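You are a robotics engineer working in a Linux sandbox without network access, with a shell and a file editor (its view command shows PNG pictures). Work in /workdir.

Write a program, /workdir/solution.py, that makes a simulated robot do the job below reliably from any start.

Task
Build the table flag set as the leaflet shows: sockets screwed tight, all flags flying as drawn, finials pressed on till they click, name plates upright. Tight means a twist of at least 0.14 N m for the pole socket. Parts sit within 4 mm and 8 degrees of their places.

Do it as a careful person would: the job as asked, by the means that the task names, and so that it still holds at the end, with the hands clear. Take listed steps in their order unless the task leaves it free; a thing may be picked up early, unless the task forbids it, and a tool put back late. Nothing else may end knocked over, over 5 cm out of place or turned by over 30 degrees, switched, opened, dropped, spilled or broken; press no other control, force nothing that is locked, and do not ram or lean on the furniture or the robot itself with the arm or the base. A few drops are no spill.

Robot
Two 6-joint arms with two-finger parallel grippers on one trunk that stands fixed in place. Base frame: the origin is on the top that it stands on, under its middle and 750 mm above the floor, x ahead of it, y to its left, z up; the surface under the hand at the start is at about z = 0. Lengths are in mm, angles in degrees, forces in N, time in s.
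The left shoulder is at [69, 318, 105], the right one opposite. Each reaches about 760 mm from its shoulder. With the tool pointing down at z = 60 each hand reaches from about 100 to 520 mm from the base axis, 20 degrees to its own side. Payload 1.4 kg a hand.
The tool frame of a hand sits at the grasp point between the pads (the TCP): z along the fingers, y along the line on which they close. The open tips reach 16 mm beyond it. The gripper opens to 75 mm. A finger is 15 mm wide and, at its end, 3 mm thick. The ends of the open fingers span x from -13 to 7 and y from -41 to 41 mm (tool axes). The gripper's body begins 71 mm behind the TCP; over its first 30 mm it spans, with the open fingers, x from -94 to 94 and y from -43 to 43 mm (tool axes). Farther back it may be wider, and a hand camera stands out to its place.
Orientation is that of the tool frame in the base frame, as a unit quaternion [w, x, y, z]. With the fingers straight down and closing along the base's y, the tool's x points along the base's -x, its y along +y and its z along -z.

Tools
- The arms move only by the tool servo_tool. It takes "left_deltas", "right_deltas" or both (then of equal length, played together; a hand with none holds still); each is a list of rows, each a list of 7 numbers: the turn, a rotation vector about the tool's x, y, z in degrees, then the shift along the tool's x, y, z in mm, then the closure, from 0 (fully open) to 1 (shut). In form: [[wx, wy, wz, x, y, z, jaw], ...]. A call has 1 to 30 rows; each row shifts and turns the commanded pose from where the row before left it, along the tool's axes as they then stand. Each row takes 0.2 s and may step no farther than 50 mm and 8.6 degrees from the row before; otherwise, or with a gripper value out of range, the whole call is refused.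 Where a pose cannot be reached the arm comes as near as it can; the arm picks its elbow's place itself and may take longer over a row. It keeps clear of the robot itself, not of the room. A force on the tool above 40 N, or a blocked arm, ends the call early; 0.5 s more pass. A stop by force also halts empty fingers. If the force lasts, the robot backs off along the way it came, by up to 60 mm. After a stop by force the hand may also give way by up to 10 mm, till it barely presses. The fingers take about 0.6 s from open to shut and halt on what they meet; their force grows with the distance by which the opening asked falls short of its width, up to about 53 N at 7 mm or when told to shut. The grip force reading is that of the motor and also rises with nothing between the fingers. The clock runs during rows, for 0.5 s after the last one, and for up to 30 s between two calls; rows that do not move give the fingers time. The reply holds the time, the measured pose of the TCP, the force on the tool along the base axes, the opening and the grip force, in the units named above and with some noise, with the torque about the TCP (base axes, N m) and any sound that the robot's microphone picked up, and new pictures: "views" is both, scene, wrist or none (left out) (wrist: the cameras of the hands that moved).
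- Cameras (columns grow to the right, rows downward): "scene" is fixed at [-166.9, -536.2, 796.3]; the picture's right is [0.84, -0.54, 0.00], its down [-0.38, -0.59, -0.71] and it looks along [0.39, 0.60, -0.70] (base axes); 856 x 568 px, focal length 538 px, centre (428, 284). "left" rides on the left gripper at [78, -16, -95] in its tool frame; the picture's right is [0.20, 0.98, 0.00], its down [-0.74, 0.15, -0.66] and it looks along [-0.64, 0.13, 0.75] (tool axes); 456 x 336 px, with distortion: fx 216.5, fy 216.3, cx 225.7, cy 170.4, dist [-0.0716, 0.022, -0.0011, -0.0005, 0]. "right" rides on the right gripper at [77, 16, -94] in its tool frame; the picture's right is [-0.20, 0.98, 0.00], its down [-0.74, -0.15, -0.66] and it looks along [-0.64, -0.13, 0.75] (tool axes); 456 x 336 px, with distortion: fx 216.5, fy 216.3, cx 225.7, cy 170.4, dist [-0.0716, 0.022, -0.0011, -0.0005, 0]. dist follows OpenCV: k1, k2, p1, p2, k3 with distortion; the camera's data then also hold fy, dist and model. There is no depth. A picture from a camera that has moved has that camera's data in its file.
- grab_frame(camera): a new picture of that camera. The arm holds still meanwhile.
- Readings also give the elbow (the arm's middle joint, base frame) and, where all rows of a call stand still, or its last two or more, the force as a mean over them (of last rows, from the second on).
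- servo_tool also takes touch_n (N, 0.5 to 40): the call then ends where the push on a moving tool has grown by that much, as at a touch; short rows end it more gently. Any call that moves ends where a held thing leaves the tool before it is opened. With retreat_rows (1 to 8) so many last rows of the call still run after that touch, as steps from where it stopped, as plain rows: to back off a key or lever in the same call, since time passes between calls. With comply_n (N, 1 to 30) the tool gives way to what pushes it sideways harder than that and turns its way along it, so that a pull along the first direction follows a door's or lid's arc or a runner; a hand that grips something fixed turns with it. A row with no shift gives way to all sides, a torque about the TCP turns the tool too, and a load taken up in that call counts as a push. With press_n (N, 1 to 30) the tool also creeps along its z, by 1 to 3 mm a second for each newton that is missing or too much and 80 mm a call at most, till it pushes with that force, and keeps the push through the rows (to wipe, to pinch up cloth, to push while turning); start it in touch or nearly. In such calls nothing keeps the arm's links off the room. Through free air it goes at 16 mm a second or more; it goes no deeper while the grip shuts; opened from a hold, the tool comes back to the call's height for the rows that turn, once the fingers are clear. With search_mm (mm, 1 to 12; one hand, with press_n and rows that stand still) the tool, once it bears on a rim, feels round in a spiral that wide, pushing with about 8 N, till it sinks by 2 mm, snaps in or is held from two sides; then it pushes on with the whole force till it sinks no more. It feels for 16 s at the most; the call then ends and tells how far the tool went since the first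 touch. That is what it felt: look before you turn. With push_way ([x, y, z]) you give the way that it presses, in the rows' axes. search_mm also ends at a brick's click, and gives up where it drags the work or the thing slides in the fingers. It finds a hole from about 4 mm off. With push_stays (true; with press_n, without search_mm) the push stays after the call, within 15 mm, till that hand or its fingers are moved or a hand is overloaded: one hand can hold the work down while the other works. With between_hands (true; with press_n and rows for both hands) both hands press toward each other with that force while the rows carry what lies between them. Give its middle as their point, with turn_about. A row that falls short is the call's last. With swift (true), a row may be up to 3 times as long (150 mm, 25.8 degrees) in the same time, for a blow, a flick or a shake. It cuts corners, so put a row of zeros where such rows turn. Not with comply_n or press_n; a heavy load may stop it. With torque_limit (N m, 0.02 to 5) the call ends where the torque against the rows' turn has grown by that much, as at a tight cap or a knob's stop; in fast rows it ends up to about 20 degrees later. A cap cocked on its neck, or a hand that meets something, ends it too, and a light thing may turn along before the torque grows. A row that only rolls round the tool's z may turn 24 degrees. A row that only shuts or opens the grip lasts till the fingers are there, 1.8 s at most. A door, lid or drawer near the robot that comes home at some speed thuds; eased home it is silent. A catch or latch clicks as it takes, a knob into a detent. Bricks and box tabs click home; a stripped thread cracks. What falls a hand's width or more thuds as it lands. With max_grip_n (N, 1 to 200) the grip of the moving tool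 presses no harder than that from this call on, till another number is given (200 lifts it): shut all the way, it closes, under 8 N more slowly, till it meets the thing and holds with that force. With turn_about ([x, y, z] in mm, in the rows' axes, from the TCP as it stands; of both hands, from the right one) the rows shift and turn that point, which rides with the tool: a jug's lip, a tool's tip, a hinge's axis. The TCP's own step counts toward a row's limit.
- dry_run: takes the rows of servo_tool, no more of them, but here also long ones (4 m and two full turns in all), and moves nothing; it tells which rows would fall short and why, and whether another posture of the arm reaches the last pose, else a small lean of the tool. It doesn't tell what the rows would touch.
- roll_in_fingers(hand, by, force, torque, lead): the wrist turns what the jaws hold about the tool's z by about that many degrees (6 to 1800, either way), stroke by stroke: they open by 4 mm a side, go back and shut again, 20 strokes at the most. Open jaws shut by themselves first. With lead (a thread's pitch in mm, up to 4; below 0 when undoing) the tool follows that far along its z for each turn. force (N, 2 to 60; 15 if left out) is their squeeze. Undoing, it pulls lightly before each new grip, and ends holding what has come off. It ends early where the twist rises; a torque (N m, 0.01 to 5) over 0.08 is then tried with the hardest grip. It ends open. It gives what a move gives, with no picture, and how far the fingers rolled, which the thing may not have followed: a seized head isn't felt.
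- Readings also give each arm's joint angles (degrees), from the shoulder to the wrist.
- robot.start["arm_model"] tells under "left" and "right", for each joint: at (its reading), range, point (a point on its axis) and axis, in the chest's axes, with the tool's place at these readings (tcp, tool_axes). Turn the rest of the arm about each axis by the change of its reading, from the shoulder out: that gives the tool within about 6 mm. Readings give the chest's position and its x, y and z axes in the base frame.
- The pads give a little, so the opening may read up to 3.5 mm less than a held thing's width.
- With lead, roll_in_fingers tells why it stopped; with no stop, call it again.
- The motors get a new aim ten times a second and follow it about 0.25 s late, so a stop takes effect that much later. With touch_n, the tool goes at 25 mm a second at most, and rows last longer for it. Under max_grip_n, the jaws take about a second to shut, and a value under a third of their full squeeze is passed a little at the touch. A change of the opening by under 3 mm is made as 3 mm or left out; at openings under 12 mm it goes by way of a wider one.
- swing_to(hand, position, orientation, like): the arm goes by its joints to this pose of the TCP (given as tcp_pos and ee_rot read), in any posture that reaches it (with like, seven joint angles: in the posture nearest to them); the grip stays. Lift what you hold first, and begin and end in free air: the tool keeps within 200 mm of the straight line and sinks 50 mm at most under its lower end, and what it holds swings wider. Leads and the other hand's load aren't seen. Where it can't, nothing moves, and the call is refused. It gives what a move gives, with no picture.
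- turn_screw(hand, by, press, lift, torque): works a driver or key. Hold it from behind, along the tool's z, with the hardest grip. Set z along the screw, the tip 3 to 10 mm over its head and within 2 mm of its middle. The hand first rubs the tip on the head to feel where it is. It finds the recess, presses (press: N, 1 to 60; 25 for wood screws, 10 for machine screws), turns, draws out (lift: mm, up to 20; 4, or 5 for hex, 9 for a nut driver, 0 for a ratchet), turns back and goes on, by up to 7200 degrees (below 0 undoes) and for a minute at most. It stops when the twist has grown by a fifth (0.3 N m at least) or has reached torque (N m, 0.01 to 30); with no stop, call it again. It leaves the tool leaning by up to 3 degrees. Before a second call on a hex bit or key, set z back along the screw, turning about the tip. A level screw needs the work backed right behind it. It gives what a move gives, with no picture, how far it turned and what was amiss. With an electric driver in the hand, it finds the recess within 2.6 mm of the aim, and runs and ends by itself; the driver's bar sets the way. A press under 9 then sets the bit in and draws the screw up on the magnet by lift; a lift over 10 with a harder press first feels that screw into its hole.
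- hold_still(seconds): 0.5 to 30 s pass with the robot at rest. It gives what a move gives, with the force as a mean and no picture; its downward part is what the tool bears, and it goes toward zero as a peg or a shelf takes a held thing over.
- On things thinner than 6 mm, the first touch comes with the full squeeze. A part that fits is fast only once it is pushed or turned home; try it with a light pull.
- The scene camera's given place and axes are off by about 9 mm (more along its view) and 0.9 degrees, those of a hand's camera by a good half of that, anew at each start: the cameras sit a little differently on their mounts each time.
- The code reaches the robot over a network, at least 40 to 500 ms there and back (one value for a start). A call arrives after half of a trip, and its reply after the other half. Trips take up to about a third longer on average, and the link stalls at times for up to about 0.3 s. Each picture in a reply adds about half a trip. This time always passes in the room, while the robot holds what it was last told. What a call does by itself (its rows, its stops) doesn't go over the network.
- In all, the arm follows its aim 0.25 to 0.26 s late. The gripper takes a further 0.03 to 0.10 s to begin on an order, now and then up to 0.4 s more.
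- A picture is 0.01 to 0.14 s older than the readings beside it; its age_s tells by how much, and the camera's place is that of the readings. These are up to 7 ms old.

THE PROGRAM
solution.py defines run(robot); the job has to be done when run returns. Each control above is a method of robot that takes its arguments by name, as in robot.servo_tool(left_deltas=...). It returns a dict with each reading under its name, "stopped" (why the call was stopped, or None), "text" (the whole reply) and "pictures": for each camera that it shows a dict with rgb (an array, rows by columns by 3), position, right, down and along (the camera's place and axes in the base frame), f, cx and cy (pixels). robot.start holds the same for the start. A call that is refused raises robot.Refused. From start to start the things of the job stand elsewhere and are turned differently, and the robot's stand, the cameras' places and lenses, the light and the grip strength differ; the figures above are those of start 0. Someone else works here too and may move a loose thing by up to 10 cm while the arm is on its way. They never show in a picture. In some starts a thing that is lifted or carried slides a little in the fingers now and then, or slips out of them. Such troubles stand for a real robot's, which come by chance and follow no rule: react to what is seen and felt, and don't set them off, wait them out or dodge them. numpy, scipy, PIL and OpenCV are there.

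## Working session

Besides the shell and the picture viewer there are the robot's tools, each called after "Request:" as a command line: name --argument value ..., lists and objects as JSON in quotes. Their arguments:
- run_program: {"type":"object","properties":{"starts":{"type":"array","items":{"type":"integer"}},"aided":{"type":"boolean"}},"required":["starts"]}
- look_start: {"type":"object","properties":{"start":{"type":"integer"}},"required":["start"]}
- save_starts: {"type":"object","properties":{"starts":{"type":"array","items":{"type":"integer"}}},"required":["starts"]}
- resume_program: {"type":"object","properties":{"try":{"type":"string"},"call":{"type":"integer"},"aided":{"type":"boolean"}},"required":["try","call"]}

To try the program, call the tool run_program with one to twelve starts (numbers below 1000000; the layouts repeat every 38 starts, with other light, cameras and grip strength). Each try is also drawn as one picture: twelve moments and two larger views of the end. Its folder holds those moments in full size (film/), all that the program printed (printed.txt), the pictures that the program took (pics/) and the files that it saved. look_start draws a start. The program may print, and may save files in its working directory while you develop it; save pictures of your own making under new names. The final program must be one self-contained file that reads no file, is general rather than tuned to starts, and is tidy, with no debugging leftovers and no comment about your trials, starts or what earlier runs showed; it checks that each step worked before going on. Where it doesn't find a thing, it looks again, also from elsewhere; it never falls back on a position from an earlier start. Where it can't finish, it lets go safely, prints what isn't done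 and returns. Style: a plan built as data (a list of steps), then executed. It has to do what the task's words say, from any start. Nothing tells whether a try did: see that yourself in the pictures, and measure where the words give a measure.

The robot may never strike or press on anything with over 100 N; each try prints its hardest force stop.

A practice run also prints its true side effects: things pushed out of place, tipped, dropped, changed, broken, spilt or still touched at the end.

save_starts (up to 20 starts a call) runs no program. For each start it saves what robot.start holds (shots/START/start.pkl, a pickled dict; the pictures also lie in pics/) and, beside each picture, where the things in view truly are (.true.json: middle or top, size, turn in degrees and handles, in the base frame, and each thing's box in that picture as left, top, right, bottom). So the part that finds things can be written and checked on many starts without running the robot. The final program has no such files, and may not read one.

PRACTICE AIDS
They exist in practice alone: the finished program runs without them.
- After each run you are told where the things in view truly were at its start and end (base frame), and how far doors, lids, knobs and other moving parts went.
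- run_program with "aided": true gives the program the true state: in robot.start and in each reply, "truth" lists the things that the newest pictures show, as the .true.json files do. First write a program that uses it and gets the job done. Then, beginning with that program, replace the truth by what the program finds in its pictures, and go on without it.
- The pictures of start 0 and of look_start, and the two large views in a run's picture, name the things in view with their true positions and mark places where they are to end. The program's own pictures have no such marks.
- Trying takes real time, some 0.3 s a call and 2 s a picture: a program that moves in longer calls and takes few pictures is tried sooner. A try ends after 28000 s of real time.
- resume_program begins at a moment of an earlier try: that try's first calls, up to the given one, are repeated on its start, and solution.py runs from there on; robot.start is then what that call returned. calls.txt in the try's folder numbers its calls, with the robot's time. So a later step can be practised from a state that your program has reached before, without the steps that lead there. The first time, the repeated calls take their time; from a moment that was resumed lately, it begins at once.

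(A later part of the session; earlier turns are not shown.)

```bash
cd /workdir; show(){ grep -v "line up" runs/$1/out.txt | grep -B$3 -A$4 "TROUBLE at call $2 " | cut -c1-190; echo ----; }; show 046_start101 1000 7 4; show 046_start96 575 8 3; show 046_start102 1048 10 2;  show 046_start60 1081 9 1; sed -n 60,139p src/p_flags.py; cat src/q_finials.py
```

```text
    lettering -1.5 1.0500000000000007 1.844197962646343 aside 0.0 way [-0.17 -0.95  0.27] True
== ck 981 clock 2619 cpu 200 next 0 check that all flags still fly as drawn
## check that all flags still fly as drawn 0
    flag seen 0.87 0.91 [ 2.48 -0.77 -2.09 -0.18  3.35  0.86]
    flag seen 0.68 0.75 [ 2.7  -1.32 -2.19 -0.3   3.55  0.32]
    flag seen 0.42 0.75 [ 2.78 -0.09 -2.   -1.54  3.69 47.28]
    push left 47.299423779680055 20.0 23
TROUBLE at call 1000 ['stopped in row 14 (left hand): the held thing left the tool; the commanded pose is now the measured one']
check that all flags still fly as drawn: the left arm was stopped: stopped in row 14 (left hand): the held thing left the tool; the commanded pose is now the measured one
== ck 1000 clock 2673 cpu 202 next 0 check that all flags still fly as drawn
## check that all flags still fly as drawn 1
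    flag seen 0.86 0.95 [ 1.55 -2.51 -2.3   0.96  3.03  4.58]
----
    in hand: width 13.3 support 0.74 n 128 [ 1.23  0.4  -0.99 -0.58  1.83 -6.53] [0.5  0.19 0.54 0.19 0.24 0.17]
    side view 0.83 n 235 [ 1.83 -2.68 -4.01] way [-0.23  0.96  0.16]
no camera gets to see the place
    in hand: width 13.3 support 0.84 n 282 [-0.14  0.02 -0.24 -0.27  0.24  0.16] [0.25 0.13 0.28 0.11 0.16 0.11]
    top seen 0.88 n 76 [-1.7   0.3  -2.13] [0.56 1.62 0.73] from foot [-2.18 -0.21 -2.3 ]
    side view 0.87 n 163 [ 2.76 -2.34 -3.38] way [-0.81  0.57  0.13]
    in hand: width 13.3 support 0.87 n 399 [-0.06  0.02 -0.05  0.04 -0.07  0.01] [0.2  0.12 0.22 0.1  0.15 0.1 ]
    top seen 0.83 n 168 [-0.82  4.57  2.17] [0.37 0.35 0.34] from foot [-3.01  4.42 -0.09]
TROUBLE at call 575 []
fly the Germany flag: the right arm can't reach that far
    in hand: width 13.3 support 0.71 n 128 [ 0.1  -0.01  0.2   0.42 -0.23 -0.11] [0.5  0.19 0.57 0.2  0.24 0.17]
== ck 577 clock 1520 cpu 139 next 0 fly the Germany flag
----
    in hand: width 15.6 support 0.76 n 110 [-1.12 -0.03  0.2   0.    1.85 -0.01] [0.42 0.16 0.09 0.51 0.54 0.99]
    top seen 0.75 n 231 [-3.02 -0.98 -1.19] [0.34 0.1  0.09] from foot [-0.12 -1.66 -6.17]
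    peck [0. 0.] above [ 0.23 -0.22  2.5 ] reached [ 0.89  0.49 -5.87] [ 0.89  0.49 -5.87] [-0.5 -3.8  3.6]
    press 9 [-1.6   1.47 -2.35] [0.3 0.4 8.1] 15.6 
    press 15 [-2.1   2.98 -3.68] [-0.7 -1.9 16.7] 15.6 
    press 20 [-2.88  3.7  -6.84] [ 0.6 -0.6 18.8] 15.4 
    press 24 [ -3.46   4.45 -10.13] [ 1.4 -0.6 21.6] 15.4 
    press 27 [ -3.66   4.67 -10.61] [ 0.9  1.6 25.3] 15.4 
    press 30 [ -3.95   4.7  -10.98] [ 2.7  1.6 28.1] 15.4 
    press 33 [ -4.3    4.81 -11.39] [ 1.9 -1.7 32. ] 15.4 
TROUBLE at call 1048 []
press on the Germany finial: the finial doesn't click
    in hand: width 15.4 support 0.69 n 78 [ 0.38  0.2  -0.3  -0.2  -2.09  0.03] [0.94 0.21 0.11 0.61 0.64 0.99]
----
    top seen 0.66 n 209 [-2.12  0.26 -1.48] [0.32 0.12 0.11] from foot [-1.75 -0.46 -5.35]
    peck [0. 0.] above [-0.38  0.24  3.07] reached [-0.78  2.04  0.25] [-1.02  2.55  0.08] [0.1 2.9 1.9]
    peck [ 0.75 -0.5 ] above [ 0.92 -0.47  1.69] reached [1.19 1.82 0.27] [0.93 2.01 0.19] [-0.6  0.9  3.1]
    in hand: width 15.3 support 0.64 n 85 [ 0.46 -0.02  0.12  0.03  0.57 -0.  ] [0.83 0.22 0.32 0.62 0.66 0.99]
    side view 0.78 n 156 [ 1.59 -2.04 -0.28] way [-0.23 -0.97  0.1 ]
    in hand: width 15.3 support 0.72 n 144 [-0.15  0.02 -0.06 -0.03  0.04 -0.02] [0.36 0.17 0.16 0.58 0.57 0.98]
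    top seen 0.69 n 196 [ 0.67 -0.33  0.42] [0.39 0.13 0.15] from foot [ 1.1  -1.14 -6.85]
    peck [0. 0.] above [-0.72  0.16  4.19] reached [-0.01  1.73 -0.24] [ 0.11  3.46 -0.04] [0.9 0.1 1.7]
    peck [ 0.75 -0.25] above [1.67 0.6  3.28] reached [ 2.28  2.2  -0.07] [ 2.18  2.68 -0.11] [1.9 3.1 0.9]
TROUBLE at call 1081 []
press on the Germany finial: the finial doesn't find its seat
----


def sight_flag(cell, k):
    """Finds how a flag hangs on its pole, and gives its angle from the base's x."""
    flag, pole = cell.mounted[FLAGS[k], k], cell.mounted[POLE, k]
    hung = seat(cell, STUDS[k], COLLAR_TOP) @ turn(Z, heading(inverse(cell.base.pose) @ flag.pose))
    views, others = [], cell.others(flag, pole)
    for count in (2, 1, 1):
        views = look_round(cell, carry(hung, [(35, 0, 40)])[0], 190, count, views, skip=[flag, pole], elevation=50)
        best = max((fit_thing(flag.kind, start, views, others, (1.5, 1.5, 1, 1.2, 1.2, 8), pivot=(0, 0, 0))
                    for start in [hung] + likely_turns(flag.kind, hung, views, np.arange(0, 360, 4))), key=lambda seen: seen.score + seen.support)
        print(f"    flag seen {best.score:.2f} {best.support:.2f}", untwist(inverse(seat(cell, STUDS[k], COLLAR_TOP)) @ best.pose))
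        if best.support > 0.6:
            break
    if not best.support > 0.4:
        check_seat(cell, flag.kind, k)
        raise Trouble(f"the {flag.kind.name} is not to be seen on its pole")
    flag.pose = best.pose
    return heading(inverse(cell.base.pose) @ flag.pose)


def best_push(cell, k, start, end):
    """An arm and a path of its tool that push the cloth from one angle round to another, or else half of the way."""
    flag, axis, way = cell.mounted[FLAGS[k], k], seat(cell, STUDS[k], CLOTH_TOP), np.sign(end - start)
    axis[:2, 3] = flag.at(0, 0, 52)[:2] if abs(start) < 30 else cell.mounted[POLE, k].at(0, 0, 135)[:2]

    def path(postures, radius, angles):
        return touching_poses(axis @ turn(Z, angles) @ shift(radius) @ turn(Z, 90 - 90 * way), postures, 13)

    choices = []
    for share, radius, arm in itertools.product((1, 0.5), (72, 55, 38), cell.free_arms()):
        if choices and share < 1:
            break
        ends = start - 12 * way, start + share * (end - start)
        space = cell.space(arm, arm.hand(0), [flag])
        space.things.append(obstacle("sleeve", flag.kind.solids[:1], flag.pose))
        cost, posture = best_poke(space, path(POKES, radius, np.linspace(*ends, int(abs(ends[1] - ends[0]) / 25) + 2)), 40)
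        if np.isfinite(cost):
            angles = ends[0] + (ends[1] - ends[0]) * np.r_[0, eased(int(abs(ends[1] - ends[0]) / 3) + 3)]
            choices.append((cost + (72 - radius) / 12, arm, path(posture[None], radius, angles)[0]))
    if not choices:
        raise Trouble(f"no finger gets to the {flag.kind.name}")
    return min(choices, key=lambda choice: choice[0])[1:]


def fly_flag(cell, k, within=3, goal=0):
    """Swings a flag round its pole with a fingertip till it flies along the base, or at an angle to it; tells how many pushes that took."""
    flag, way, overshoot = cell.mounted[FLAGS[k], k], 0, 0
    for count in range(8):
        angle, cell.zones = sight_flag(cell, k), []
        if abs(angle - goal) < max(within, 0.7 * count):
            return count
        overshoot = np.clip(overshoot + 0.8 * way * (angle - goal), -5, 5) if abs(angle - goal) < 8 else 0
        swing = free_swing(cell, flag, k)
        if abs(angle) > 90 and not swing.min() - 20 < angle < swing.max() + 20:
            angle -= np.sign(angle) * 360
        way = np.sign(goal - angle)
        arm, tools = best_push(cell, k, angle, goal - way * min(overshoot, abs(goal - angle) - 0.5))
        print("    push", arm.name, angle, 180 - lean(tools[0]), len(tools))
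        cell.go(arm, arm.postures(shift(z=POKE_RISE) @ tools[0]), 0)
        poke(arm, tools)
        flag.pose = seat(cell, STUDS[k], COLLAR_TOP) @ turn(Z, goal)
        cell.zones = [obstacle("swing of the cloth", [lathe([(0, 93), (60, 93)])], flag.pose)]
    raise Trouble(f"the {flag.kind.name} doesn't stay where it is pushed")


def fit_flag(cell, k):
    if (FLAGS[k], k) not in cell.mounted:
        hang_flag(cell, k)
    fly_flag(cell, k)
    if (FLAGS[k - 1], k - 1) in cell.mounted:
        fly_flag(cell, k - 1)


def check_flags(cell):
    """Looks at every flag again, and sets right those that have been brushed aside."""
    for _ in range(3):
        if not sum(fly_flag(cell, k, 4) for k in (2, 1, 0)):
            return
    raise Trouble("the flags don't all stay along the base")


# ---------------------------------------------------------------- finials

FINIAL_GRIPS = Grips(FINIAL, 15.2, 27, 25, lambda x, height, tilt, depth: ((height - 10) / 4) ** 2 + (tilt / 60) ** 2 + ((depth - 7) / 7) ** 2,
                     [0], (7, 9.5, 12), ROUND, np.arange(-135, 136, 7.5), (3, 6, 9.5, 11, 12.5))
FINIAL_END_GRIPS = Grips(FINIAL, 27.5, 40, 10, lambda x, height, tilt, depth: 2 + ((depth - 6) / 7) ** 2,
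                         [0], [0], (0, 180), np.arange(-180, 180, 7.5), (6, 9.5, 12), shift(z=13.75) @ turn(X, 90))
FINIAL_RESTS = ((FINIAL.rests[0], (0, 8, -8, 15, -15)), (FINIAL.rests[1], LYING_LEANS))
FINIAL_SEATED = POLE_TOP - 9
PRESSES = (9, 15, 20, 24, 27, 30, 33)


def lowest_tip(grasps, width):
    """How low the fingers reach beside the part that they hold, in its frame."""
    tips = moved_balls(grasps, gripper_balls(1, width)[:2 * len(FINGER_BALLS)])
    return np.where(length(tips[..., :2]) < width / 2 + 4, tips[..., 2] - tips[..., 3], 99).min(-1)


def leaning_top(cell, k):
    """Where a pole's top is to be expected: the weight of the cloth tips it a little in its socket."""
    return seat(cell, STUDS[k], POLE_TOP) @ shift(x=3.5)


def finial_errand(cell, finial, k):
    goals = all_round(leaning_top(cell, k) @ shift(z=FINIAL_SEATED - POLE_TOP))

    def move(arm, grips, grasps, costs):
        fit = (lean(grasps) > 97) & (lowest_tip(grasps, grips.width) > (-4.8 if arm.held is finial else -2))
        return cheapest_move(cell, arm, finial, grips, grasps[fit], costs[fit], goals, 0, LIFT, force=27)

    return Errand(finial, (FINIAL_GRIPS,), LOW_LIFT, move, FINIAL_RESTS)


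def press_finial(cell, k):
    """Puts a finial on a pole and presses ever harder till it is heard to click. If it doesn't, a pole that has lain is to be turned over."""
    if (FINIAL, k) in cell.mounted:
        return
    move = fetch(cell, FINIAL, finial_errand, k)
    arm, finial = move.arm, move.arm.held
    arm.heard = ""
    Insertion(cell, move, Thing(CLAD_TOP, leaning_top(cell, k)), POLE_TOP - FINIAL_SEATED, (1.2, 1.2), 8).run()
    arm.set_opening(0, max_grip_n=200)
    entered = arm.tool[:3, 3]
    for force in PRESSES:
        if "snap" in arm.heard or length(arm.tool[:3, 3] - entered) > 16:
            break
        push(arm, force)
        print("    press", force, arm.tool[:3, 3] - entered, arm.force, arm.width, arm.heard)
    push(arm, 0)
    if "snap" not in arm.heard:
        if cell.mounted[POLE, k].has_lain:
            pole, _ = cell.mounted.pop((POLE, k)), cell.mounted.pop((FLAGS[k], k))
            pole.pose = pole.pose @ END_FOR_END
        arm.glide(shift(z=20) @ arm.tool, 4)
        raise Trouble("the finial doesn't click")
    arm.settle(arm.solve(pose(arm.tool[:3, :3], entered - 2.5 * UP)))
    let_go(arm)
    finial.pose, cell.mounted[FINIAL, k] = leaning_top(cell, k) @ shift(z=FINIAL_SEATED - POLE_TOP), finial
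    withdraw(arm)
```

```bash
cd /workdir && cat > build.py <<'EOF'
import sys,glob,ast
def strip(s):
    """drops the indented debugging prints"""
    lines=s.split('\n'); gone=set()
    for n in ast.walk(ast.parse(s)):
        if isinstance(n,ast.Expr) and isinstance(n.value,ast.Call) and getattr(n.value.func,'id','')=='print' and lines[n.lineno-1].lstrip().startswith(('print("    ','print(f"    ')):
            gone|=set(range(n.lineno-1,n.end_lineno))
    return '\n'.join(l for i,l in enumerate(lines) if i not in gone)
def build(extra=(),out='solution.py',final=False):
    s=''.join(open(f).read() for f in sorted(glob.glob('/workdir/src/*.py')))
    if final: s=strip(s); compile(s,out,'exec')
    for f in extra: s+='\n\n'+open(f).read()
    open('/workdir/'+out,'w').write(s)
if __name__=='__main__':
    build(sys.argv[1:],final=not sys.argv[1:]); build((),'S.py'); build((),'final.py',True)
EOF
cat > lint.py <<'EOF'
import ast,re,collections,builtins
s=open('/workdir/final.py').read(); T=ast.parse(s)
loads=collections.Counter(n.id for n in ast.walk(T) if isinstance(n,ast.Name) and isinstance(n.ctx,ast.Load))
attrs=collections.Counter(n.attr for n in ast.walk(T) if isinstance(n,ast.Attribute) and isinstance(n.ctx,ast.Load))
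tops=collections.Counter()
for n in T.body:
    names=[n.name] if isinstance(n,(ast.FunctionDef,ast.ClassDef)) else [x.id for t in n.targets for x in ast.walk(t) if isinstance(x,ast.Name)] if isinstance(n,ast.Assign) else [a.asname or a.name for a in n.names] if isinstance(n,(ast.Import,ast.ImportFrom)) else []
    for x in names:
        tops[x]+=1
        if not loads[x] and x!='run': print('unused top',x)
    if isinstance(n,ast.ClassDef):
        for m in n.body:
            if isinstance(m,ast.FunctionDef) and not attrs[m.name] and m.name[:2]!='__': print('unused method',n.name,m.name)
            if isinstance(m,ast.AnnAssign) and not attrs[m.target.id]: print('unused field',n.name,m.target.id)
print('twice',[x for x,c in tops.items() if c>1])
print('unused attrs',{n.attr for n in ast.walk(T) if isinstance(n,ast.Attribute) and isinstance(n.ctx,ast.Store) and not attrs[n.attr]})
for f in ast.walk(T):
    if isinstance(f,ast.FunctionDef):
        st={n.id for n in ast.walk(f) if isinstance(n,ast.Name) and isinstance(n.ctx,ast.Store)}|{a.arg for a in f.args.args}
        ld={n.id for n in ast.walk(f) if isinstance(n,ast.Name) and isinstance(n.ctx,ast.Load)}
        if st-ld-{'_','self'}: print('unused in',f.name,f.lineno,st-ld-{'_','self'})
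allst={n.id for n in ast.walk(T) if isinstance(n,ast.Name) and isinstance(n.ctx,ast.Store)}|{a.arg for n in ast.walk(T) if isinstance(n,ast.arguments) for a in n.args+n.kwonlyargs+[x for x in (n.vararg,n.kwarg) if x]}|set(tops)|{n.name for n in ast.walk(T) if isinstance(n,(ast.FunctionDef,ast.ExceptHandler))}
print('undefined',[x for x in loads if x not in allst and not hasattr(builtins,x)])
print(len(s.split('\n')),'lines; longest',sorted(map(len,s.split('\n')))[-5:], sum(len(l)>150 for l in s.split('\n')))
EOF
python build.py dev.py x3.py; python lint.py; cat src/n_sockets.py
```

```text
unused top BASE_TOP
unused top FINIAL_END_GRIPS
twice ['copy']
unused attrs set()
unused in confirm 2039 {'before'}
unused in peck 2619 {'first'}
undefined []
3551 lines; longest [164, 171, 175, 177, 193] 23


# ---------------------------------------------------------------- sockets

ROUND = np.arange(0, 360, 15)
SOCKET_GRIPS = Grips(SOCKET, 17.3, 31, 25, lambda x, height, tilt, depth: ((height - 29) / 7) ** 2 + (tilt / 60) ** 2 + ((depth - 6) / 7) ** 2
                     + 4 * ramp(height - overhang(90 - np.abs(tilt), depth), 20.5, 14.5),
                     [0], (22, 26, 30, 34), ROUND, np.arange(-135, 136, 7.5), (2, 6, 9.5, 12.5))
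FLANGE_GRIPS = Grips(SOCKET, 27, 36, 25, lambda x, height, tilt, depth: 3 + ((depth - 6) / 7) ** 2, [0], [7], ROUND, np.arange(-135, 136, 7.5), (6, 9.5, 12.5))
SOCKET_END_GRIPS = Grips(SOCKET, 38, 50, 25, lambda x, height, tilt, depth: 2 + ((depth - 6) / 7) ** 2,
                         [0], [0], (0, 180), np.arange(-180, 180, 7.5), (2, 6, 9.5), shift(z=19) @ turn(X, 90))
SOCKET_RESTS = ((SOCKET.rests[0], (0, 8, -8, 15, -15, 22, -22, 28, -28)), (SOCKET.rests[1], LYING_LEANS))
SOCKET_SEATED = 22.0
STROKE_STEP, STROKE_OPENING = 7.5, 36.0
THREAD_TURNS = 5.3
TIGHT = 0.24  # N m, well above what is asked


def socket_errand(cell, socket, k):
    def move(arm, grips, grasps, costs):
        fit = (lean(grasps) > 115) & (grips is SOCKET_GRIPS)
        return cheapest_move(cell, arm, socket, grips, grasps[fit], costs[fit], all_round(seat(cell, STUDS[k], SOCKET_SEATED)), 0, LIFT)

    return Errand(socket, (SOCKET_GRIPS, SOCKET_END_GRIPS, FLANGE_GRIPS), LOW_LIFT, move, SOCKET_RESTS)


def place_socket(cell, k):
    move = fetch(cell, SOCKET, socket_errand, k)
    socket = move.arm.held
    move.goal = seat(cell, STUDS[k], SOCKET_SEATED) @ turn(Z, heading(inverse(cell.base.pose) @ move.goal))
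    Insertion(cell, move, cell.base, STUD_TOP + 1.5 - SOCKET_SEATED, (1.4, 1.4), 7).run()
    push(move.arm, 4)
    print("    pushed to", (inverse(seat(cell, STUDS[k], 0)) @ socket.pose)[:3, 3])
    let_go(move.arm)
    socket.pose, cell.mounted[SOCKET, k] = seat(cell, STUDS[k], SOCKET_SEATED + 2), socket
    withdraw(move.arm, 30)


def best_stroke(cell, socket):
    """The arm, and the tool's poses in the socket's frame, for a long clockwise stroke with the tool near upright."""
    choices = []
    for arm, tilt in itertools.product(cell.arms, (0, 12, -12, 25, -25, 40, 55)):
        grasps = turn(Z, np.arange(720, 0, -STROKE_STEP)) @ shift(z=35) @ turn(Y, 180 - tilt) @ shift(2.5, 0, -6)
        tools = socket.pose @ grasps
        costs = reach_costs(arm, tools, 10)
        near = np.isfinite(costs)
        costs[near] += room_costs(cell.space(arm, work_hand(arm, STROKE_OPENING), [socket]), tools[near], 10)
        for rows, first in itertools.product(range(5, 28, 2), range(len(grasps) // 2)):
            choices.append((60 / rows + abs(tilt) / 12 + 0.6 * costs[first:first + rows].mean(), arm, grasps[first:first + rows]))
    cost, arm, grasps = min(choices, key=lambda choice: choice[0])
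    if not np.isfinite(cost):
        raise Trouble("no hand gets round the socket")
    return arm, grasps


def screw_socket(cell, k):
    """Turns the socket stroke by stroke till it seats, and on with the hardest grip till strokes end early at a high twist, again and again."""
    socket = cell.mounted[SOCKET, k]
    arm, grasps = best_stroke(cell, socket)
    print("    stroke", arm.name, len(grasps), 180 - lean(grasps[0]))
    arm.grips, turned, halts, rise = SOCKET_GRIPS, 0, [], 0

    def round_socket(angles):
        return arm.postures(shift(z=rise) @ socket.pose @ turn(Z, -np.asarray(angles)) @ grasps[0])

    cell.go(arm, arm.postures(socket.pose @ grasps[0] @ shift(z=-30)), STROKE_OPENING)
    sight_base(cell, [arm.look()], socket.pose[:3, 3])
    arm.line_up(socket.pose @ grasps[0] @ shift(z=-18), (socket.pose @ grasps[0])[:3, Z], 1.5, 2)
    arm.glide(socket.pose @ grasps[0], 6)
    while True:
        hard = any(halts[-2:]) or turned > THREAD_TURNS * 360
        for _ in range(3):
            arm.settle(round_socket(0))
            arm.set_opening(0, max_grip_n=200 if hard else 20)
            if gripping(arm):
                break
            rise += 4 if arm.width > SOCKET_GRIPS.width else -4  # the pads met the flange, or nothing
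            arm.set_opening(STROKE_OPENING)
            arm.follow(round_socket([0, 0]))
        if not gripping(arm) or turned > (THREAD_TURNS + 2) * 360:
            raise Trouble("the socket doesn't screw onto its stud")
        aims, arm.way = arm.aims_for(round_socket(np.arange(2, 45, 2) if any(halts[-1:]) else STROKE_STEP * np.arange(1, len(grasps))))
        stop = arm.drive(aims, torque_limit=TIGHT if hard else 0.15)
        stroke = wrap(-heading(inverse(socket.pose) @ arm.tool @ inverse(grasps[0])) - 120) + 120
        print(f"    turned {stroke:.0f} stop {bool(stop)} w {arm.width:.1f}", arm.reply[arm.name + "_wrist_torque"], (inverse(socket.pose) @ arm.tool @ inverse(grasps[0]))[:3, 3])
        arm.set_opening(STROKE_OPENING)
        if stop and "torque" not in stop:
            raise Trouble(f"the {arm.name} arm was stopped: {stop}")
        halts.append(bool(stop) * (1 + (hard and stroke < 35) + 2 * (hard and stroke < 16)))
        if sum(halts[-4:]) >= 6:
            break
        turned += max(stroke, 30)
        arm.follow(round_socket(np.linspace(stroke, 0, int(abs(stroke) / 8) + 2)[1:]))
        if len(halts) % 3 == 0:
            sight_base(cell, [arm.look()], socket.pose[:3, 3])
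    socket.pose = seat(cell, STUDS[k], SOCKET_SEATED)
    withdraw(arm, 30)


def fit_socket(cell, k):
    if (SOCKET, k) in cell.mounted:
        check_seat(cell, SOCKET, k)
    else:
        place_socket(cell, k)
    screw_socket(cell, k)
```

```bash
cd /workdir && cat > e34.py <<'EOF'
from ed import *
sub('a_geometry','import copy\nimport copy\n','import copy\n')
between('q_finials','FINIAL_END_GRIPS =','FINIAL_RESTS =','')
sub('l_handling','''    before = thing.pose
    if seen.support < (0.3''','''    if seen.support < (0.3''')
sub('l_handling',', offset(thing.pose, before))',', offset(thing.pose, seen.pose))')
sub('m_fitting','''        first = self.place()
''','')
sub('m_fitting','"reached", first, self.place()','"reached", self.place()')
EOF
python e34.py; grep -n "BASE_TOP" src/*.py; sed -i 's/if N>80: LAST_STAGE=2; CAP_TROUBLES=4; CAP_CLOCK=2000/LAST_STAGE=2; CAP_TROUBLES=4; CAP_CLOCK=2200/' x9.py
```

```text
src/h_parts.py:6:BASE_TOP, STUD_TOP, SLOT_TOP, BOARD_TOP, HOLDER_TOP = 22.0, 33.0, 30.0, 8.0, 34.0
```

```bash
cd /workdir && sed -i 's/^BASE_TOP, STUD_TOP, SLOT_TOP, BOARD_TOP, HOLDER_TOP = 22.0, /STUD_TOP, SLOT_TOP, BOARD_TOP, HOLDER_TOP = /' src/h_parts.py && python build.py dev.py x3.py x9.py && python lint.py && python -c "import S" && cp -r src src_047
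```

```text
twice []
unused attrs set()
undefined []
3546 lines; longest [164, 171, 175, 177, 193] 23
```

Request:
run_program --starts '[56,94,18,60,98,112]' --aided true

```text
start 56: the program ran to its end; ended at 700 s after 272 calls; force stops 0; side effects: none; picture: runs/047_start56/film.png
truly, at the start (base frame, mm): flag set base middle [318.0, 9.0, 17.0], turned -168.0 degrees; flag pole middle [288.0, 365.0, 87.0], turned -90.0 degrees; chinese table flag middle [472.0, -322.0, 13.0], turned -127.0 degrees; flag pole middle [348.0, 365.0, 87.0], turned -90.0 degrees; office flag middle [308.0, -306.0, 16.0], turned -179.0 degrees; flag pole middle [408.0, 365.0, 87.0], turned -90.0 degrees; german table flag middle [348.0, -252.0, 37.0], turned -89.0 degrees; china name plate middle [348.0, -385.0, 25.0], turned 0.0 degrees; germany name plate middle [348.0, -350.0, 25.0], turned 0.0 degrees; pole socket middle [218.0, 254.0, 12.0], turned 126.0 degrees; finial middle [304.0, 331.0, 16.0], turned 129.0 degrees; pole socket middle [437.0, 140.0, 14.0], turned 64.0 degrees; finial middle [350.0, 195.0, 16.0], turned 178.0 degrees; pole socket middle [351.0, 251.0, 22.0], turned -177.0 degrees; finial middle [269.0, 194.0, 16.0], turned 56.0 degrees; pole board middle [348.0, 295.0, 18.0], turned -90.0 degrees
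truly, at the end (base frame, mm): flag set base middle [318.0, 9.0, 17.0], turned -168.0 degrees; flag pole middle [288.0, 365.0, 87.0], turned -90.0 degrees; chinese table flag middle [472.0, -322.0, 13.0], turned -127.0 degrees; flag pole middle [348.0, 365.0, 87.0], turned -90.0 degrees; office flag middle [282.0, 141.0, 4.0], turned -177.0 degrees; flag pole middle [408.0, 365.0, 87.0], turned -90.0 degrees; german table flag middle [299.0, -119.0, 29.0], turned 1.0 degrees; china name plate middle [348.0, -385.0, 25.0], turned 0.0 degrees; germany name plate middle [348.0, -350.0, 25.0], turned 0.0 degrees; pole socket middle [218.0, 254.0, 12.0], turned 126.0 degrees; finial middle [304.0, 331.0, 16.0], turned 129.0 degrees; pole socket middle [437.0, 140.0, 14.0], turned 64.0 degrees; finial middle [350.0, 195.0, 16.0], turned 178.0 degrees; pole socket middle [351.0, 251.0, 22.0], turned -177.0 degrees; finial middle [269.0, 194.0, 16.0], turned 56.0 degrees; flag board middle [348.0, -295.0, 21.0], turned -90.0 degrees
0 left; 0 troubles

start 94: the program ran to its end; ended at 1856 s after 648 calls; force stops 0; side effects: none; picture: runs/047_start94/film.png
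truly, at the start (base frame, mm): flag set base middle [318.0, 9.0, 17.0], turned -168.0 degrees; flag pole middle [288.0, 365.0, 87.0], turned -90.0 degrees; chinese table flag middle [472.0, -322.0, 13.0], turned -127.0 degrees; flag pole middle [348.0, 365.0, 87.0], turned -90.0 degrees; office flag middle [308.0, -306.0, 16.0], turned -179.0 degrees; flag pole middle [408.0, 365.0, 87.0], turned -90.0 degrees; german table flag middle [348.0, -252.0, 37.0], turned -89.0 degrees; china name plate middle [348.0, -385.0, 25.0], turned 0.0 degrees; germany name plate middle [348.0, -350.0, 25.0], turned 0.0 degrees; pole socket middle [218.0, 254.0, 12.0], turned 126.0 degrees; finial middle [304.0, 331.0, 16.0], turned 129.0 degrees; pole socket middle [437.0, 140.0, 14.0], turned 64.0 degrees; finial middle [350.0, 195.0, 16.0], turned 178.0 degrees; pole socket middle [351.0, 251.0, 22.0], turned -177.0 degrees; finial middle [269.0, 194.0, 16.0], turned 56.0 degrees; pole board middle [348.0, 295.0, 18.0], turned -90.0 degrees
truly, at the end (base frame, mm): flag set base middle [318.0, 9.0, 17.0], turned -168.0 degrees; flag pole middle [288.0, 365.0, 87.0], turned -90.0 degrees; chinese table flag middle [472.0, -322.0, 13.0], turned -128.0 degrees; flag pole middle [348.0, 365.0, 87.0], turned -90.0 degrees; office flag middle [282.0, 172.0, 19.0], turned 89.0 degrees; flag pole middle [408.0, 365.0, 87.0], turned -90.0 degrees; german table flag middle [300.0, -153.0, 8.0], turned 3.0 degrees; china name plate middle [348.0, -385.0, 25.0], turned 0.0 degrees; germany name plate middle [348.0, -350.0, 25.0], turned 0.0 degrees; pole socket middle [218.0, 254.0, 12.0], turned 126.0 degrees; finial middle [304.0, 331.0, 16.0], turned 129.0 degrees; pole socket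 middle [437.0, 140.0, 14.0], turned 64.0 degrees; finial middle [350.0, 195.0, 16.0], turned 178.0 degrees; pole socket middle [351.0, 251.0, 22.0], turned -177.0 degrees; flag board middle [348.0, -295.0, 21.0], turned -90.0 degrees; pole board middle [348.0, 295.0, 18.0], turned -90.0 degrees
0 left; 1 troubles

start 18: the program ran to its end; ended at 756 s after 274 calls; force stops 0; side effects: none; picture: runs/047_start18/film.png
truly, at the start (base frame, mm): flag set base middle [318.0, 9.0, 17.0], turned -168.0 degrees; flag pole middle [288.0, 365.0, 87.0], turned -90.0 degrees; chinese table flag middle [472.0, -322.0, 13.0], turned -127.0 degrees; flag pole middle [348.0, 365.0, 87.0], turned -90.0 degrees; office flag middle [308.0, -306.0, 16.0], turned -179.0 degrees; flag pole middle [408.0, 365.0, 87.0], turned -90.0 degrees; german table flag middle [348.0, -252.0, 37.0], turned -89.0 degrees; china name plate middle [348.0, -385.0, 25.0], turned 0.0 degrees; germany name plate middle [348.0, -350.0, 25.0], turned 0.0 degrees; pole socket middle [218.0, 254.0, 12.0], turned 126.0 degrees; finial middle [304.0, 331.0, 16.0], turned 129.0 degrees; pole socket middle [437.0, 140.0, 14.0], turned 64.0 degrees; finial middle [350.0, 195.0, 16.0], turned 178.0 degrees; pole socket middle [351.0, 251.0, 22.0], turned -177.0 degrees; finial middle [269.0, 194.0, 16.0], turned 56.0 degrees; pole board middle [348.0, 295.0, 18.0], turned -90.0 degrees
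truly, at the end (base frame, mm): flag set base middle [318.0, 9.0, 17.0], turned -168.0 degrees; flag pole middle [288.0, 365.0, 87.0], turned -90.0 degrees; chinese table flag middle [472.0, -322.0, 13.0], turned -127.0 degrees; flag pole middle [348.0, 365.0, 87.0], turned -90.0 degrees; office flag middle [316.0, 102.0, 4.0], turned -170.0 degrees; flag pole middle [408.0, 365.0, 87.0], turned -90.0 degrees; german table flag middle [300.0, -118.0, 29.0], turned 2.0 degrees; china name plate middle [348.0, -385.0, 25.0], turned 0.0 degrees; germany name plate middle [348.0, -350.0, 25.0], turned 0.0 degrees; pole socket middle [218.0, 254.0, 12.0], turned 126.0 degrees; finial middle [304.0, 331.0, 16.0], turned 129.0 degrees; pole socket middle [437.0, 140.0, 14.0], turned 64.0 degrees; finial middle [350.0, 195.0, 16.0], turned 178.0 degrees; pole socket middle [351.0, 251.0, 22.0], turned -177.0 degrees; finial middle [269.0, 194.0, 16.0], turned 56.0 degrees; flag board middle [348.0, -295.0, 21.0], turned -90.0 degrees
0 left; 0 troubles

start 60: the program ran to its end; ended at 979 s after 343 calls; force stops 0; side effects: none; picture: runs/047_start60/film.png
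truly, at the start (base frame, mm): flag set base middle [275.0, 2.0, 17.0], turned -136.0 degrees; flag pole middle [288.0, 365.0, 87.0], turned -90.0 degrees; chinese table flag middle [437.0, -245.0, 16.0], turned -107.0 degrees; flag pole middle [348.0, 365.0, 87.0], turned -90.0 degrees; office flag middle [288.0, -252.0, 37.0], turned -90.0 degrees; flag pole middle [408.0, 365.0, 87.0], turned -90.0 degrees; german table flag middle [387.0, -253.0, 14.0], turned 141.0 degrees; china name plate middle [348.0, -385.0, 25.0], turned 0.0 degrees; germany name plate middle [348.0, -350.0, 25.0], turned 0.0 degrees; pole socket middle [236.0, 302.0, 16.0], turned -163.0 degrees; finial middle [254.0, 348.0, 16.0], turned -108.0 degrees; pole socket middle [254.0, 423.0, 12.0], turned 47.0 degrees; finial middle [379.0, 237.0, 16.0], turned -16.0 degrees; pole socket middle [459.0, 181.0, 14.0], turned -82.0 degrees; finial middle [218.0, 201.0, 8.0], turned -155.0 degrees; pole board middle [348.0, 295.0, 18.0], turned -90.0 degrees
truly, at the end (base frame, mm): flag set base middle [275.0, 2.0, 17.0], turned -136.0 degrees; flag pole middle [288.0, 365.0, 87.0], turned -90.0 degrees; chinese table flag middle [389.0, -46.0, 4.0], turned 133.0 degrees; flag pole middle [348.0, 365.0, 87.0], turned -90.0 degrees; office flag middle [288.0, -252.0, 37.0], turned -90.0 degrees; flag pole middle [408.0, 365.0, 87.0], turned -90.0 degrees; german table flag middle [434.0, 121.0, 4.0], turned -43.0 degrees; china name plate middle [348.0, -385.0, 25.0], turned 0.0 degrees; germany name plate middle [348.0, -350.0, 25.0], turned 0.0 degrees; pole socket middle [236.0, 302.0, 16.0], turned -163.0 degrees; finial middle [254.0, 348.0, 16.0], turned -108.0 degrees; pole socket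 middle [254.0, 423.0, 12.0], turned 47.0 degrees; finial middle [379.0, 237.0, 16.0], turned -16.0 degrees; pole socket middle [460.0, 183.0, 14.0], turned -68.0 degrees; finial middle [218.0, 201.0, 8.0], turned -155.0 degrees; flag board middle [348.0, -295.0, 21.0], turned -90.0 degrees
0 left; 1 troubles

start 98: the program ran to its end; ended at 1000 s after 337 calls; force stops 0; side effects: none; picture: runs/047_start98/film.png
truly, at the start (base frame, mm): flag set base middle [275.0, 2.0, 17.0], turned -136.0 degrees; flag pole middle [288.0, 365.0, 87.0], turned -90.0 degrees; chinese table flag middle [437.0, -245.0, 16.0], turned -107.0 degrees; flag pole middle [348.0, 365.0, 87.0], turned -90.0 degrees; office flag middle [288.0, -252.0, 37.0], turned -90.0 degrees; flag pole middle [408.0, 365.0, 87.0], turned -90.0 degrees; german table flag middle [387.0, -253.0, 14.0], turned 141.0 degrees; china name plate middle [348.0, -385.0, 25.0], turned 0.0 degrees; germany name plate middle [348.0, -350.0, 25.0], turned 0.0 degrees; pole socket middle [236.0, 302.0, 16.0], turned -163.0 degrees; finial middle [254.0, 348.0, 16.0], turned -108.0 degrees; pole socket middle [254.0, 423.0, 12.0], turned 47.0 degrees; finial middle [379.0, 237.0, 16.0], turned -16.0 degrees; pole socket middle [459.0, 181.0, 14.0], turned -82.0 degrees; pole board middle [348.0, 295.0, 18.0], turned -90.0 degrees; flag board middle [348.0, -295.0, 21.0], turned -90.0 degrees
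truly, at the end (base frame, mm): flag set base middle [275.0, 2.0, 17.0], turned -136.0 degrees; flag pole middle [288.0, 365.0, 87.0], turned -90.0 degrees; chinese table flag middle [398.0, -42.0, 13.0], turned 118.0 degrees; flag pole middle [348.0, 365.0, 87.0], turned -90.0 degrees; office flag middle [288.0, -252.0, 37.0], turned -90.0 degrees; flag pole middle [408.0, 365.0, 87.0], turned -90.0 degrees; german table flag middle [333.0, -21.0, 20.0], turned -14.0 degrees; china name plate middle [348.0, -385.0, 25.0], turned 0.0 degrees; germany name plate middle [348.0, -350.0, 25.0], turned 0.0 degrees; pole socket middle [236.0, 302.0, 16.0], turned -163.0 degrees; finial middle [254.0, 348.0, 16.0], turned -108.0 degrees; pole socket middle [254.0, 423.0, 12.0], turned 47.0 degrees; flag board middle [348.0, -295.0, 21.0], turned -90.0 degrees; pole board middle [348.0, 295.0, 18.0], turned -90.0 degrees; yellow t-shirt middle [484.0, 554.0, 50.0], its own corners (two of the hem, then the upper outer ends) [[526.0, 649.0, 6.0], [508.0, 620.0, 6.0], [445.0, 651.0, 34.0], [458.0, 649.0, 8.0]], the middle of its top edge [462.0, 496.0, 84.0], 12% lying open; yellow lead middle [503.0, -385.0, 7.0]
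0 left; 1 troubles

start 112: the program ran to its end; ended at 1311 s after 421 calls; force stops 0; side effects: none; picture: runs/047_start112/film.png
truly, at the start (base frame, mm): flag set base middle [259.0, 25.0, 17.0], turned -10.0 degrees; flag pole middle [238.0, 365.0, 87.0], turned -90.0 degrees; chinese table flag middle [352.0, -257.0, 16.0], turned 139.0 degrees; flag pole middle [298.0, 365.0, 87.0], turned -90.0 degrees; office flag middle [277.0, -309.0, 15.0], turned -8.0 degrees; flag pole middle [358.0, 365.0, 87.0], turned -90.0 degrees; german table flag middle [279.0, -267.0, 16.0], turned 164.0 degrees; china name plate middle [283.0, -385.0, 25.0], turned -8.0 degrees; germany name plate middle [288.0, -350.0, 25.0], turned -8.0 degrees; pole socket middle [379.0, 233.0, 20.0], turned 132.0 degrees; finial middle [258.0, 333.0, 16.0], turned 179.0 degrees; pole socket middle [191.0, 415.0, 12.0], turned 94.0 degrees; finial middle [206.0, 206.0, 16.0], turned 119.0 degrees; pole socket middle [406.0, 353.0, 16.0], turned -12.0 degrees; finial middle [179.0, 325.0, 8.0], turned 175.0 degrees; pole board middle [298.0, 295.0, 18.0], turned -90.0 degrees
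truly, at the end (base frame, mm): flag set base middle [259.0, 25.0, 17.0], turned -10.0 degrees; flag pole middle [238.0, 365.0, 87.0], turned -90.0 degrees; chinese table flag middle [249.0, -98.0, 29.0], turned 1.0 degrees; flag pole middle [298.0, 365.0, 87.0], turned -90.0 degrees; office flag middle [135.0, -83.0, 29.0], turned 1.0 degrees; flag pole middle [358.0, 365.0, 87.0], turned -90.0 degrees; german table flag middle [307.0, 129.0, 29.0], turned 75.0 degrees; china name plate middle [283.0, -385.0, 25.0], turned -8.0 degrees; germany name plate middle [288.0, -350.0, 25.0], turned -8.0 degrees; pole socket middle [379.0, 233.0, 20.0], turned 132.0 degrees; finial middle [258.0, 333.0, 16.0], turned 179.0 degrees; pole socket middle [191.0, 415.0, 12.0], turned 94.0 degrees; finial middle [206.0, 206.0, 16.0], turned 119.0 degrees; pole socket middle [406.0, 353.0, 16.0], turned -12.0 degrees; finial middle [179.0, 325.0, 8.0], turned 175.0 degrees; flag board middle [296.0, -296.0, 21.0], turned -98.0 degrees
0 left; 0 troubles
```

```bash
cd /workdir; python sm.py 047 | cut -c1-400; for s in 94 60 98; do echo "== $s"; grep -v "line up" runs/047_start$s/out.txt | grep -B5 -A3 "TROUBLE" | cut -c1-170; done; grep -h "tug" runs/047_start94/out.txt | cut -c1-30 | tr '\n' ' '
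```

```text
047_start112  [0 loorou0] [63@174 finpar0] [76@264 pulapaanyflathaarestutog0] slid [76@264 end] | ['the flag set is built', 'end clock 1310.4 cpu 101 calls 294']
047_start18  [0 loorou0] [63@160 finpar0] [66@198 pulapaanyflathaarestutog0] slid [66@198 end] | ['the flag set is built', 'end clock 755.5 cpu 67 calls 192']
047_start56  [0 loorou0] [63@138 finpar0] [63@138 pulapaanyflathaarestutog0] slid slid [63@138 end] | ['the flag set is built', 'end clock 700.4 cpu 68 calls 189']
047_start60  [0 loorou0] [63@151 finpar0] [80@243 pulapaanyflathaarestutog0] !194 the left arm can't bear down in that posture
  [196@846 pulapaanyflathaarestutog1] ? [196@846 end] | ['the flag set is built', 'end clock 979.1 cpu 81 calls 236']
047_start94  [0 loorou0] [63@156 finpar0] [63@156 pulapaanyflathaarestutog0] slid ? !334 not every German flag is to be seen
  [334@1397 pulapaanyflathaarestutog1] ? [334@1397 end] | ['the flag set is built', 'end clock 1855.6 cpu 411 calls 437']
047_start98  [0 loorou0] [63@166 finpar0] [73@234 pulapaanyflathaarestutog0] !185 the left arm can't bear down in that posture
  [186@844 pulapaanyflathaarestutog1] ? [186@844 end] | ['the flag set is built', 'end clock 1000.0 cpu 77 calls 230']
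== 94
the German flag is not where it was
    German flag scores 0.37 0.46 (known 0.04 0.14), 104.5 mm from where it was, lean 95
    German flag scores 0.33 0.45 (known 0.04 0.16), 146.4 mm from where it was, lean 97
    German flag scores 0.28 0.41 (known 0.04 0.14), 110.5 mm from where it was, lean 97
the German flag is not where it was
TROUBLE at call 334 []
pull apart any flags that are stuck together: not every German flag is to be seen
== ck 334 clock 1397 cpu 281 next 0 pull apart any flags that are stuck together
## pull apart any flags that are stuck together 1
== 60
    tug 24 apart 45.6 | [-9.38 11.76 12.79 -0.74  0.22 -0.57] [ 11.8 -16.8 -13. ] 13.8 | [ 12.48 -14.88 -17.93  -0.53   0.9   -1.45] [-9.6 17.3 12. ] 1.2
    tug 24 apart 48.9 | [-10.48  13.25  13.94  -0.68   0.53  -0.61] [  9.5 -17.7 -13.9] 13.8 | [ 12.48 -15.7  -18.92  -0.59   1.15  -1.35] [-8.8 18.4 11.8] 1.2
    tug 24 apart 52.4 | [-11.06  14.49  15.02  -0.73   0.12  -0.75] [ 12.1 -16.8 -12.2] 13.8 | [ 13.44 -16.82 -19.79  -0.51   1.04  -1.46] [-10.3  16.7  12.6] 1.2
    tug 24 apart 55.4 | [-11.95  15.98  16.55  -0.58   0.32  -0.77] [ 10.2 -18.2 -13.6] 13.9 | [ 13.75 -17.67 -19.9   -0.4    1.03  -1.38] [-9.3 18.2 14.1] 1.2
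    tug 24 apart 251.2 | [-44.66  22.1   70.52  -8.11  -5.24  -6.25] [-0.9 -2.5 -3.3] 0.0 | [  50.85 -106.7  -140.45  -14.16   20.27  -23.64] [ 0.1 -0.7  0.7] 1.4
TROUBLE at call 194 []
pull apart any flags that are stuck together: the left arm can't bear down in that posture
== ck 196 clock 846 cpu 70 next 0 pull apart any flags that are stuck together
## pull apart any flags that are stuck together 1
== 98
    tug 24 apart 37.2 | [ 1.13 14.65  6.28 -0.32  0.49 -0.16] [ -0.5 -19.5  -6.5] 13.9 | [ -1.79 -18.15 -12.05  -1.66   0.61  -0.3 ] [ 0.7 24.6  8.1] 0.6
    tug 24 apart 39.1 | [ 1.35 16.25  6.46 -0.22  0.5  -0.11] [ -1.5 -20.9  -7.2] 13.9 | [ -1.17 -18.93 -10.94  -1.48   0.56  -0.41] [ 1.7 22.9  8.3] 0.6
    tug 24 apart 43.6 | [ 2.25 17.73  6.43 -0.31  0.58  0.1 ] [  1.1 -19.6  -6.4] 13.9 | [ -1.16 -21.27 -13.47  -1.76   0.65  -0.62] [ 1.2 22.9  8.8] 0.6
    tug 24 apart 46.6 | [ 1.82 19.83  7.86 -0.31  0.45 -0.06] [ -0.3 -20.5  -7. ] 13.9 | [ -1.45 -21.97 -13.23  -1.62   0.66  -0.46] [ 1.7 25.2  8.7] 0.6
    tug 24 apart 172.0 | [ 4.67 33.81 20.29 -3.01  0.59  1.03] [ 3.3  0.4 -3.5] 0.0 | [  12.6  -113.23  -81.06  -22.22    3.26  -17.76] [-0.2 -0.1  0.4] 0.6
TROUBLE at call 185 []
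pull apart any flags that are stuck together: the left arm can't bear down in that posture
== ck 186 clock 844 cpu 63 next 0 pull apart any flags that are stuck together
## pull apart any flags that are stuck together 1
    tug way German flag [-0.99     tug 6 apart 4.1 | [-0.91 -     tug 12 apart 7.3 | [-1.8       tug 17 apart 10.7 | [-2.06     tug 21 apart 15.2 | [-2.48     tug 24 apart 20.1 | [-2.43     tug 24 apart 23.7 | [-3.02     tug 24 apart 27.4 | [-3.48     tug 24 apart 30.8 | [ -4.1     tug 24 apart 34.8 | [ -4.1     tug 24 apart 149.7 | [-31. 
```

```bash
cd /workdir && grep -v "line up\|tug " runs/047_start94/out.txt | awk '/tug way|slid/{f=1} f' | cut -c1-130 | head -48; python - <<'EOF'
from tt import *
track('047_start94','german t',120,440)
print([c for c in vcalls('047_start94') if 140<c<260])
EOF
```

```text
the German flag has slid in the fingers (0.58)
    in hand: width 0.6 support 0.87 n 95 [-4.43  0.31 -3.35 -0.11 -1.19  0.17] [0.5  0.18 0.61 0.16 0.7  0.2 ]
    set down miss [-0.23  1.45 -1.35  0.32  0.13 -0.01]
    in hand: width 0.6 support 0.81 n 125 [-1.21 -0.21  2.73  0.17 -1.89  0.3 ] [0.17 0.2  0.51 0.16 0.2  0.59]
    set down miss [-1.08  0.01 -1.59 -0.08  0.12  0.04]
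    Chinese flag scores 0.88 0.92 (known 0.88 0.92), 0.7 mm from where it was, lean 88
    German flag scores 0.44 0.60 (known 0.05 0.25), 101.3 mm from where it was, lean 82
    German flag scores 0.34 0.25 (known 0.05 0.23), 123.4 mm from where it was, lean 94
    German flag scores 0.27 0.38 (known 0.05 0.24), 130.5 mm from where it was, lean 91
the German flag is not where it was
no camera gets to see the place
    German flag scores 0.05 0.26 (known 0.05 0.26), 3.0 mm from where it was, lean 86
the German flag is not where it was
    German flag scores 0.37 0.46 (known 0.04 0.14), 104.5 mm from where it was, lean 95
    German flag scores 0.33 0.45 (known 0.04 0.16), 146.4 mm from where it was, lean 97
    German flag scores 0.28 0.41 (known 0.04 0.14), 110.5 mm from where it was, lean 97
the German flag is not where it was
TROUBLE at call 334 []
pull apart any flags that are stuck together: not every German flag is to be seen
== ck 334 clock 1397 cpu 281 next 0 pull apart any flags that are stuck together
## pull apart any flags that are stuck together 1
    German flag scores 0.32 0.33 (known 0.03 0.09), 89.7 mm from where it was, lean 19
    German flag scores 0.29 0.27 (known 0.03 0.10), 111.4 mm from where it was, lean 12
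    German flag scores 0.21 0.18 (known 0.03 0.11), 120.1 mm from where it was, lean 9
the German flag is not where it was
    German flag scores 0.23 0.13 (known 0.04 0.14), 32.7 mm from where it was, lean 12
    German flag scores 0.06 0.32 (known 0.04 0.15), 95.9 mm from where it was, lean 88
the German flag is not where it was
    German flag scores 0.89 0.92 (known 0.89 0.92), 2.8 mm from where it was, lean 97
    Chinese flag scores 0.84 0.92 (known 0.84 0.92), 0.7 mm from where it was, lean 88
    office flag scores 0.82 0.84 (known 0.04 0.17), 57.1 mm from where it was, lean 90
    office flag scores 0.76 0.78 (known 0.04 0.14), 57.4 mm from where it was, lean 89
## end
the flag set is built
end clock 1855.6 cpu 411 calls 437
125 (306, 46, 152, -104, 143); 135 (308, 49, 151, -104, 143); 145 (312, 55, 150, -105, 143); 155 (340, 156, 119, -85, 140); 160 (304, -119, 81, 1, 165); 169 (298, -120, 29, 0, 179); 356 (299, -120, 29, 0, 179); 378 (300, -153, 8, 3, 98); 
[145, 155, 160, 169, 177, 180, 182, 185, 187, 190, 192, 194, 196, 198, 201, 203, 206, 209, 212, 214, 218, 222, 224, 227, 230, 232, 234, 238, 242, 246, 248, 251, 254, 256, 259]
```

```bash
cd /workdir && python t128.py 047_start94:169,185,187,190,192,194,196,198,201
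```

```text
(no output)
```

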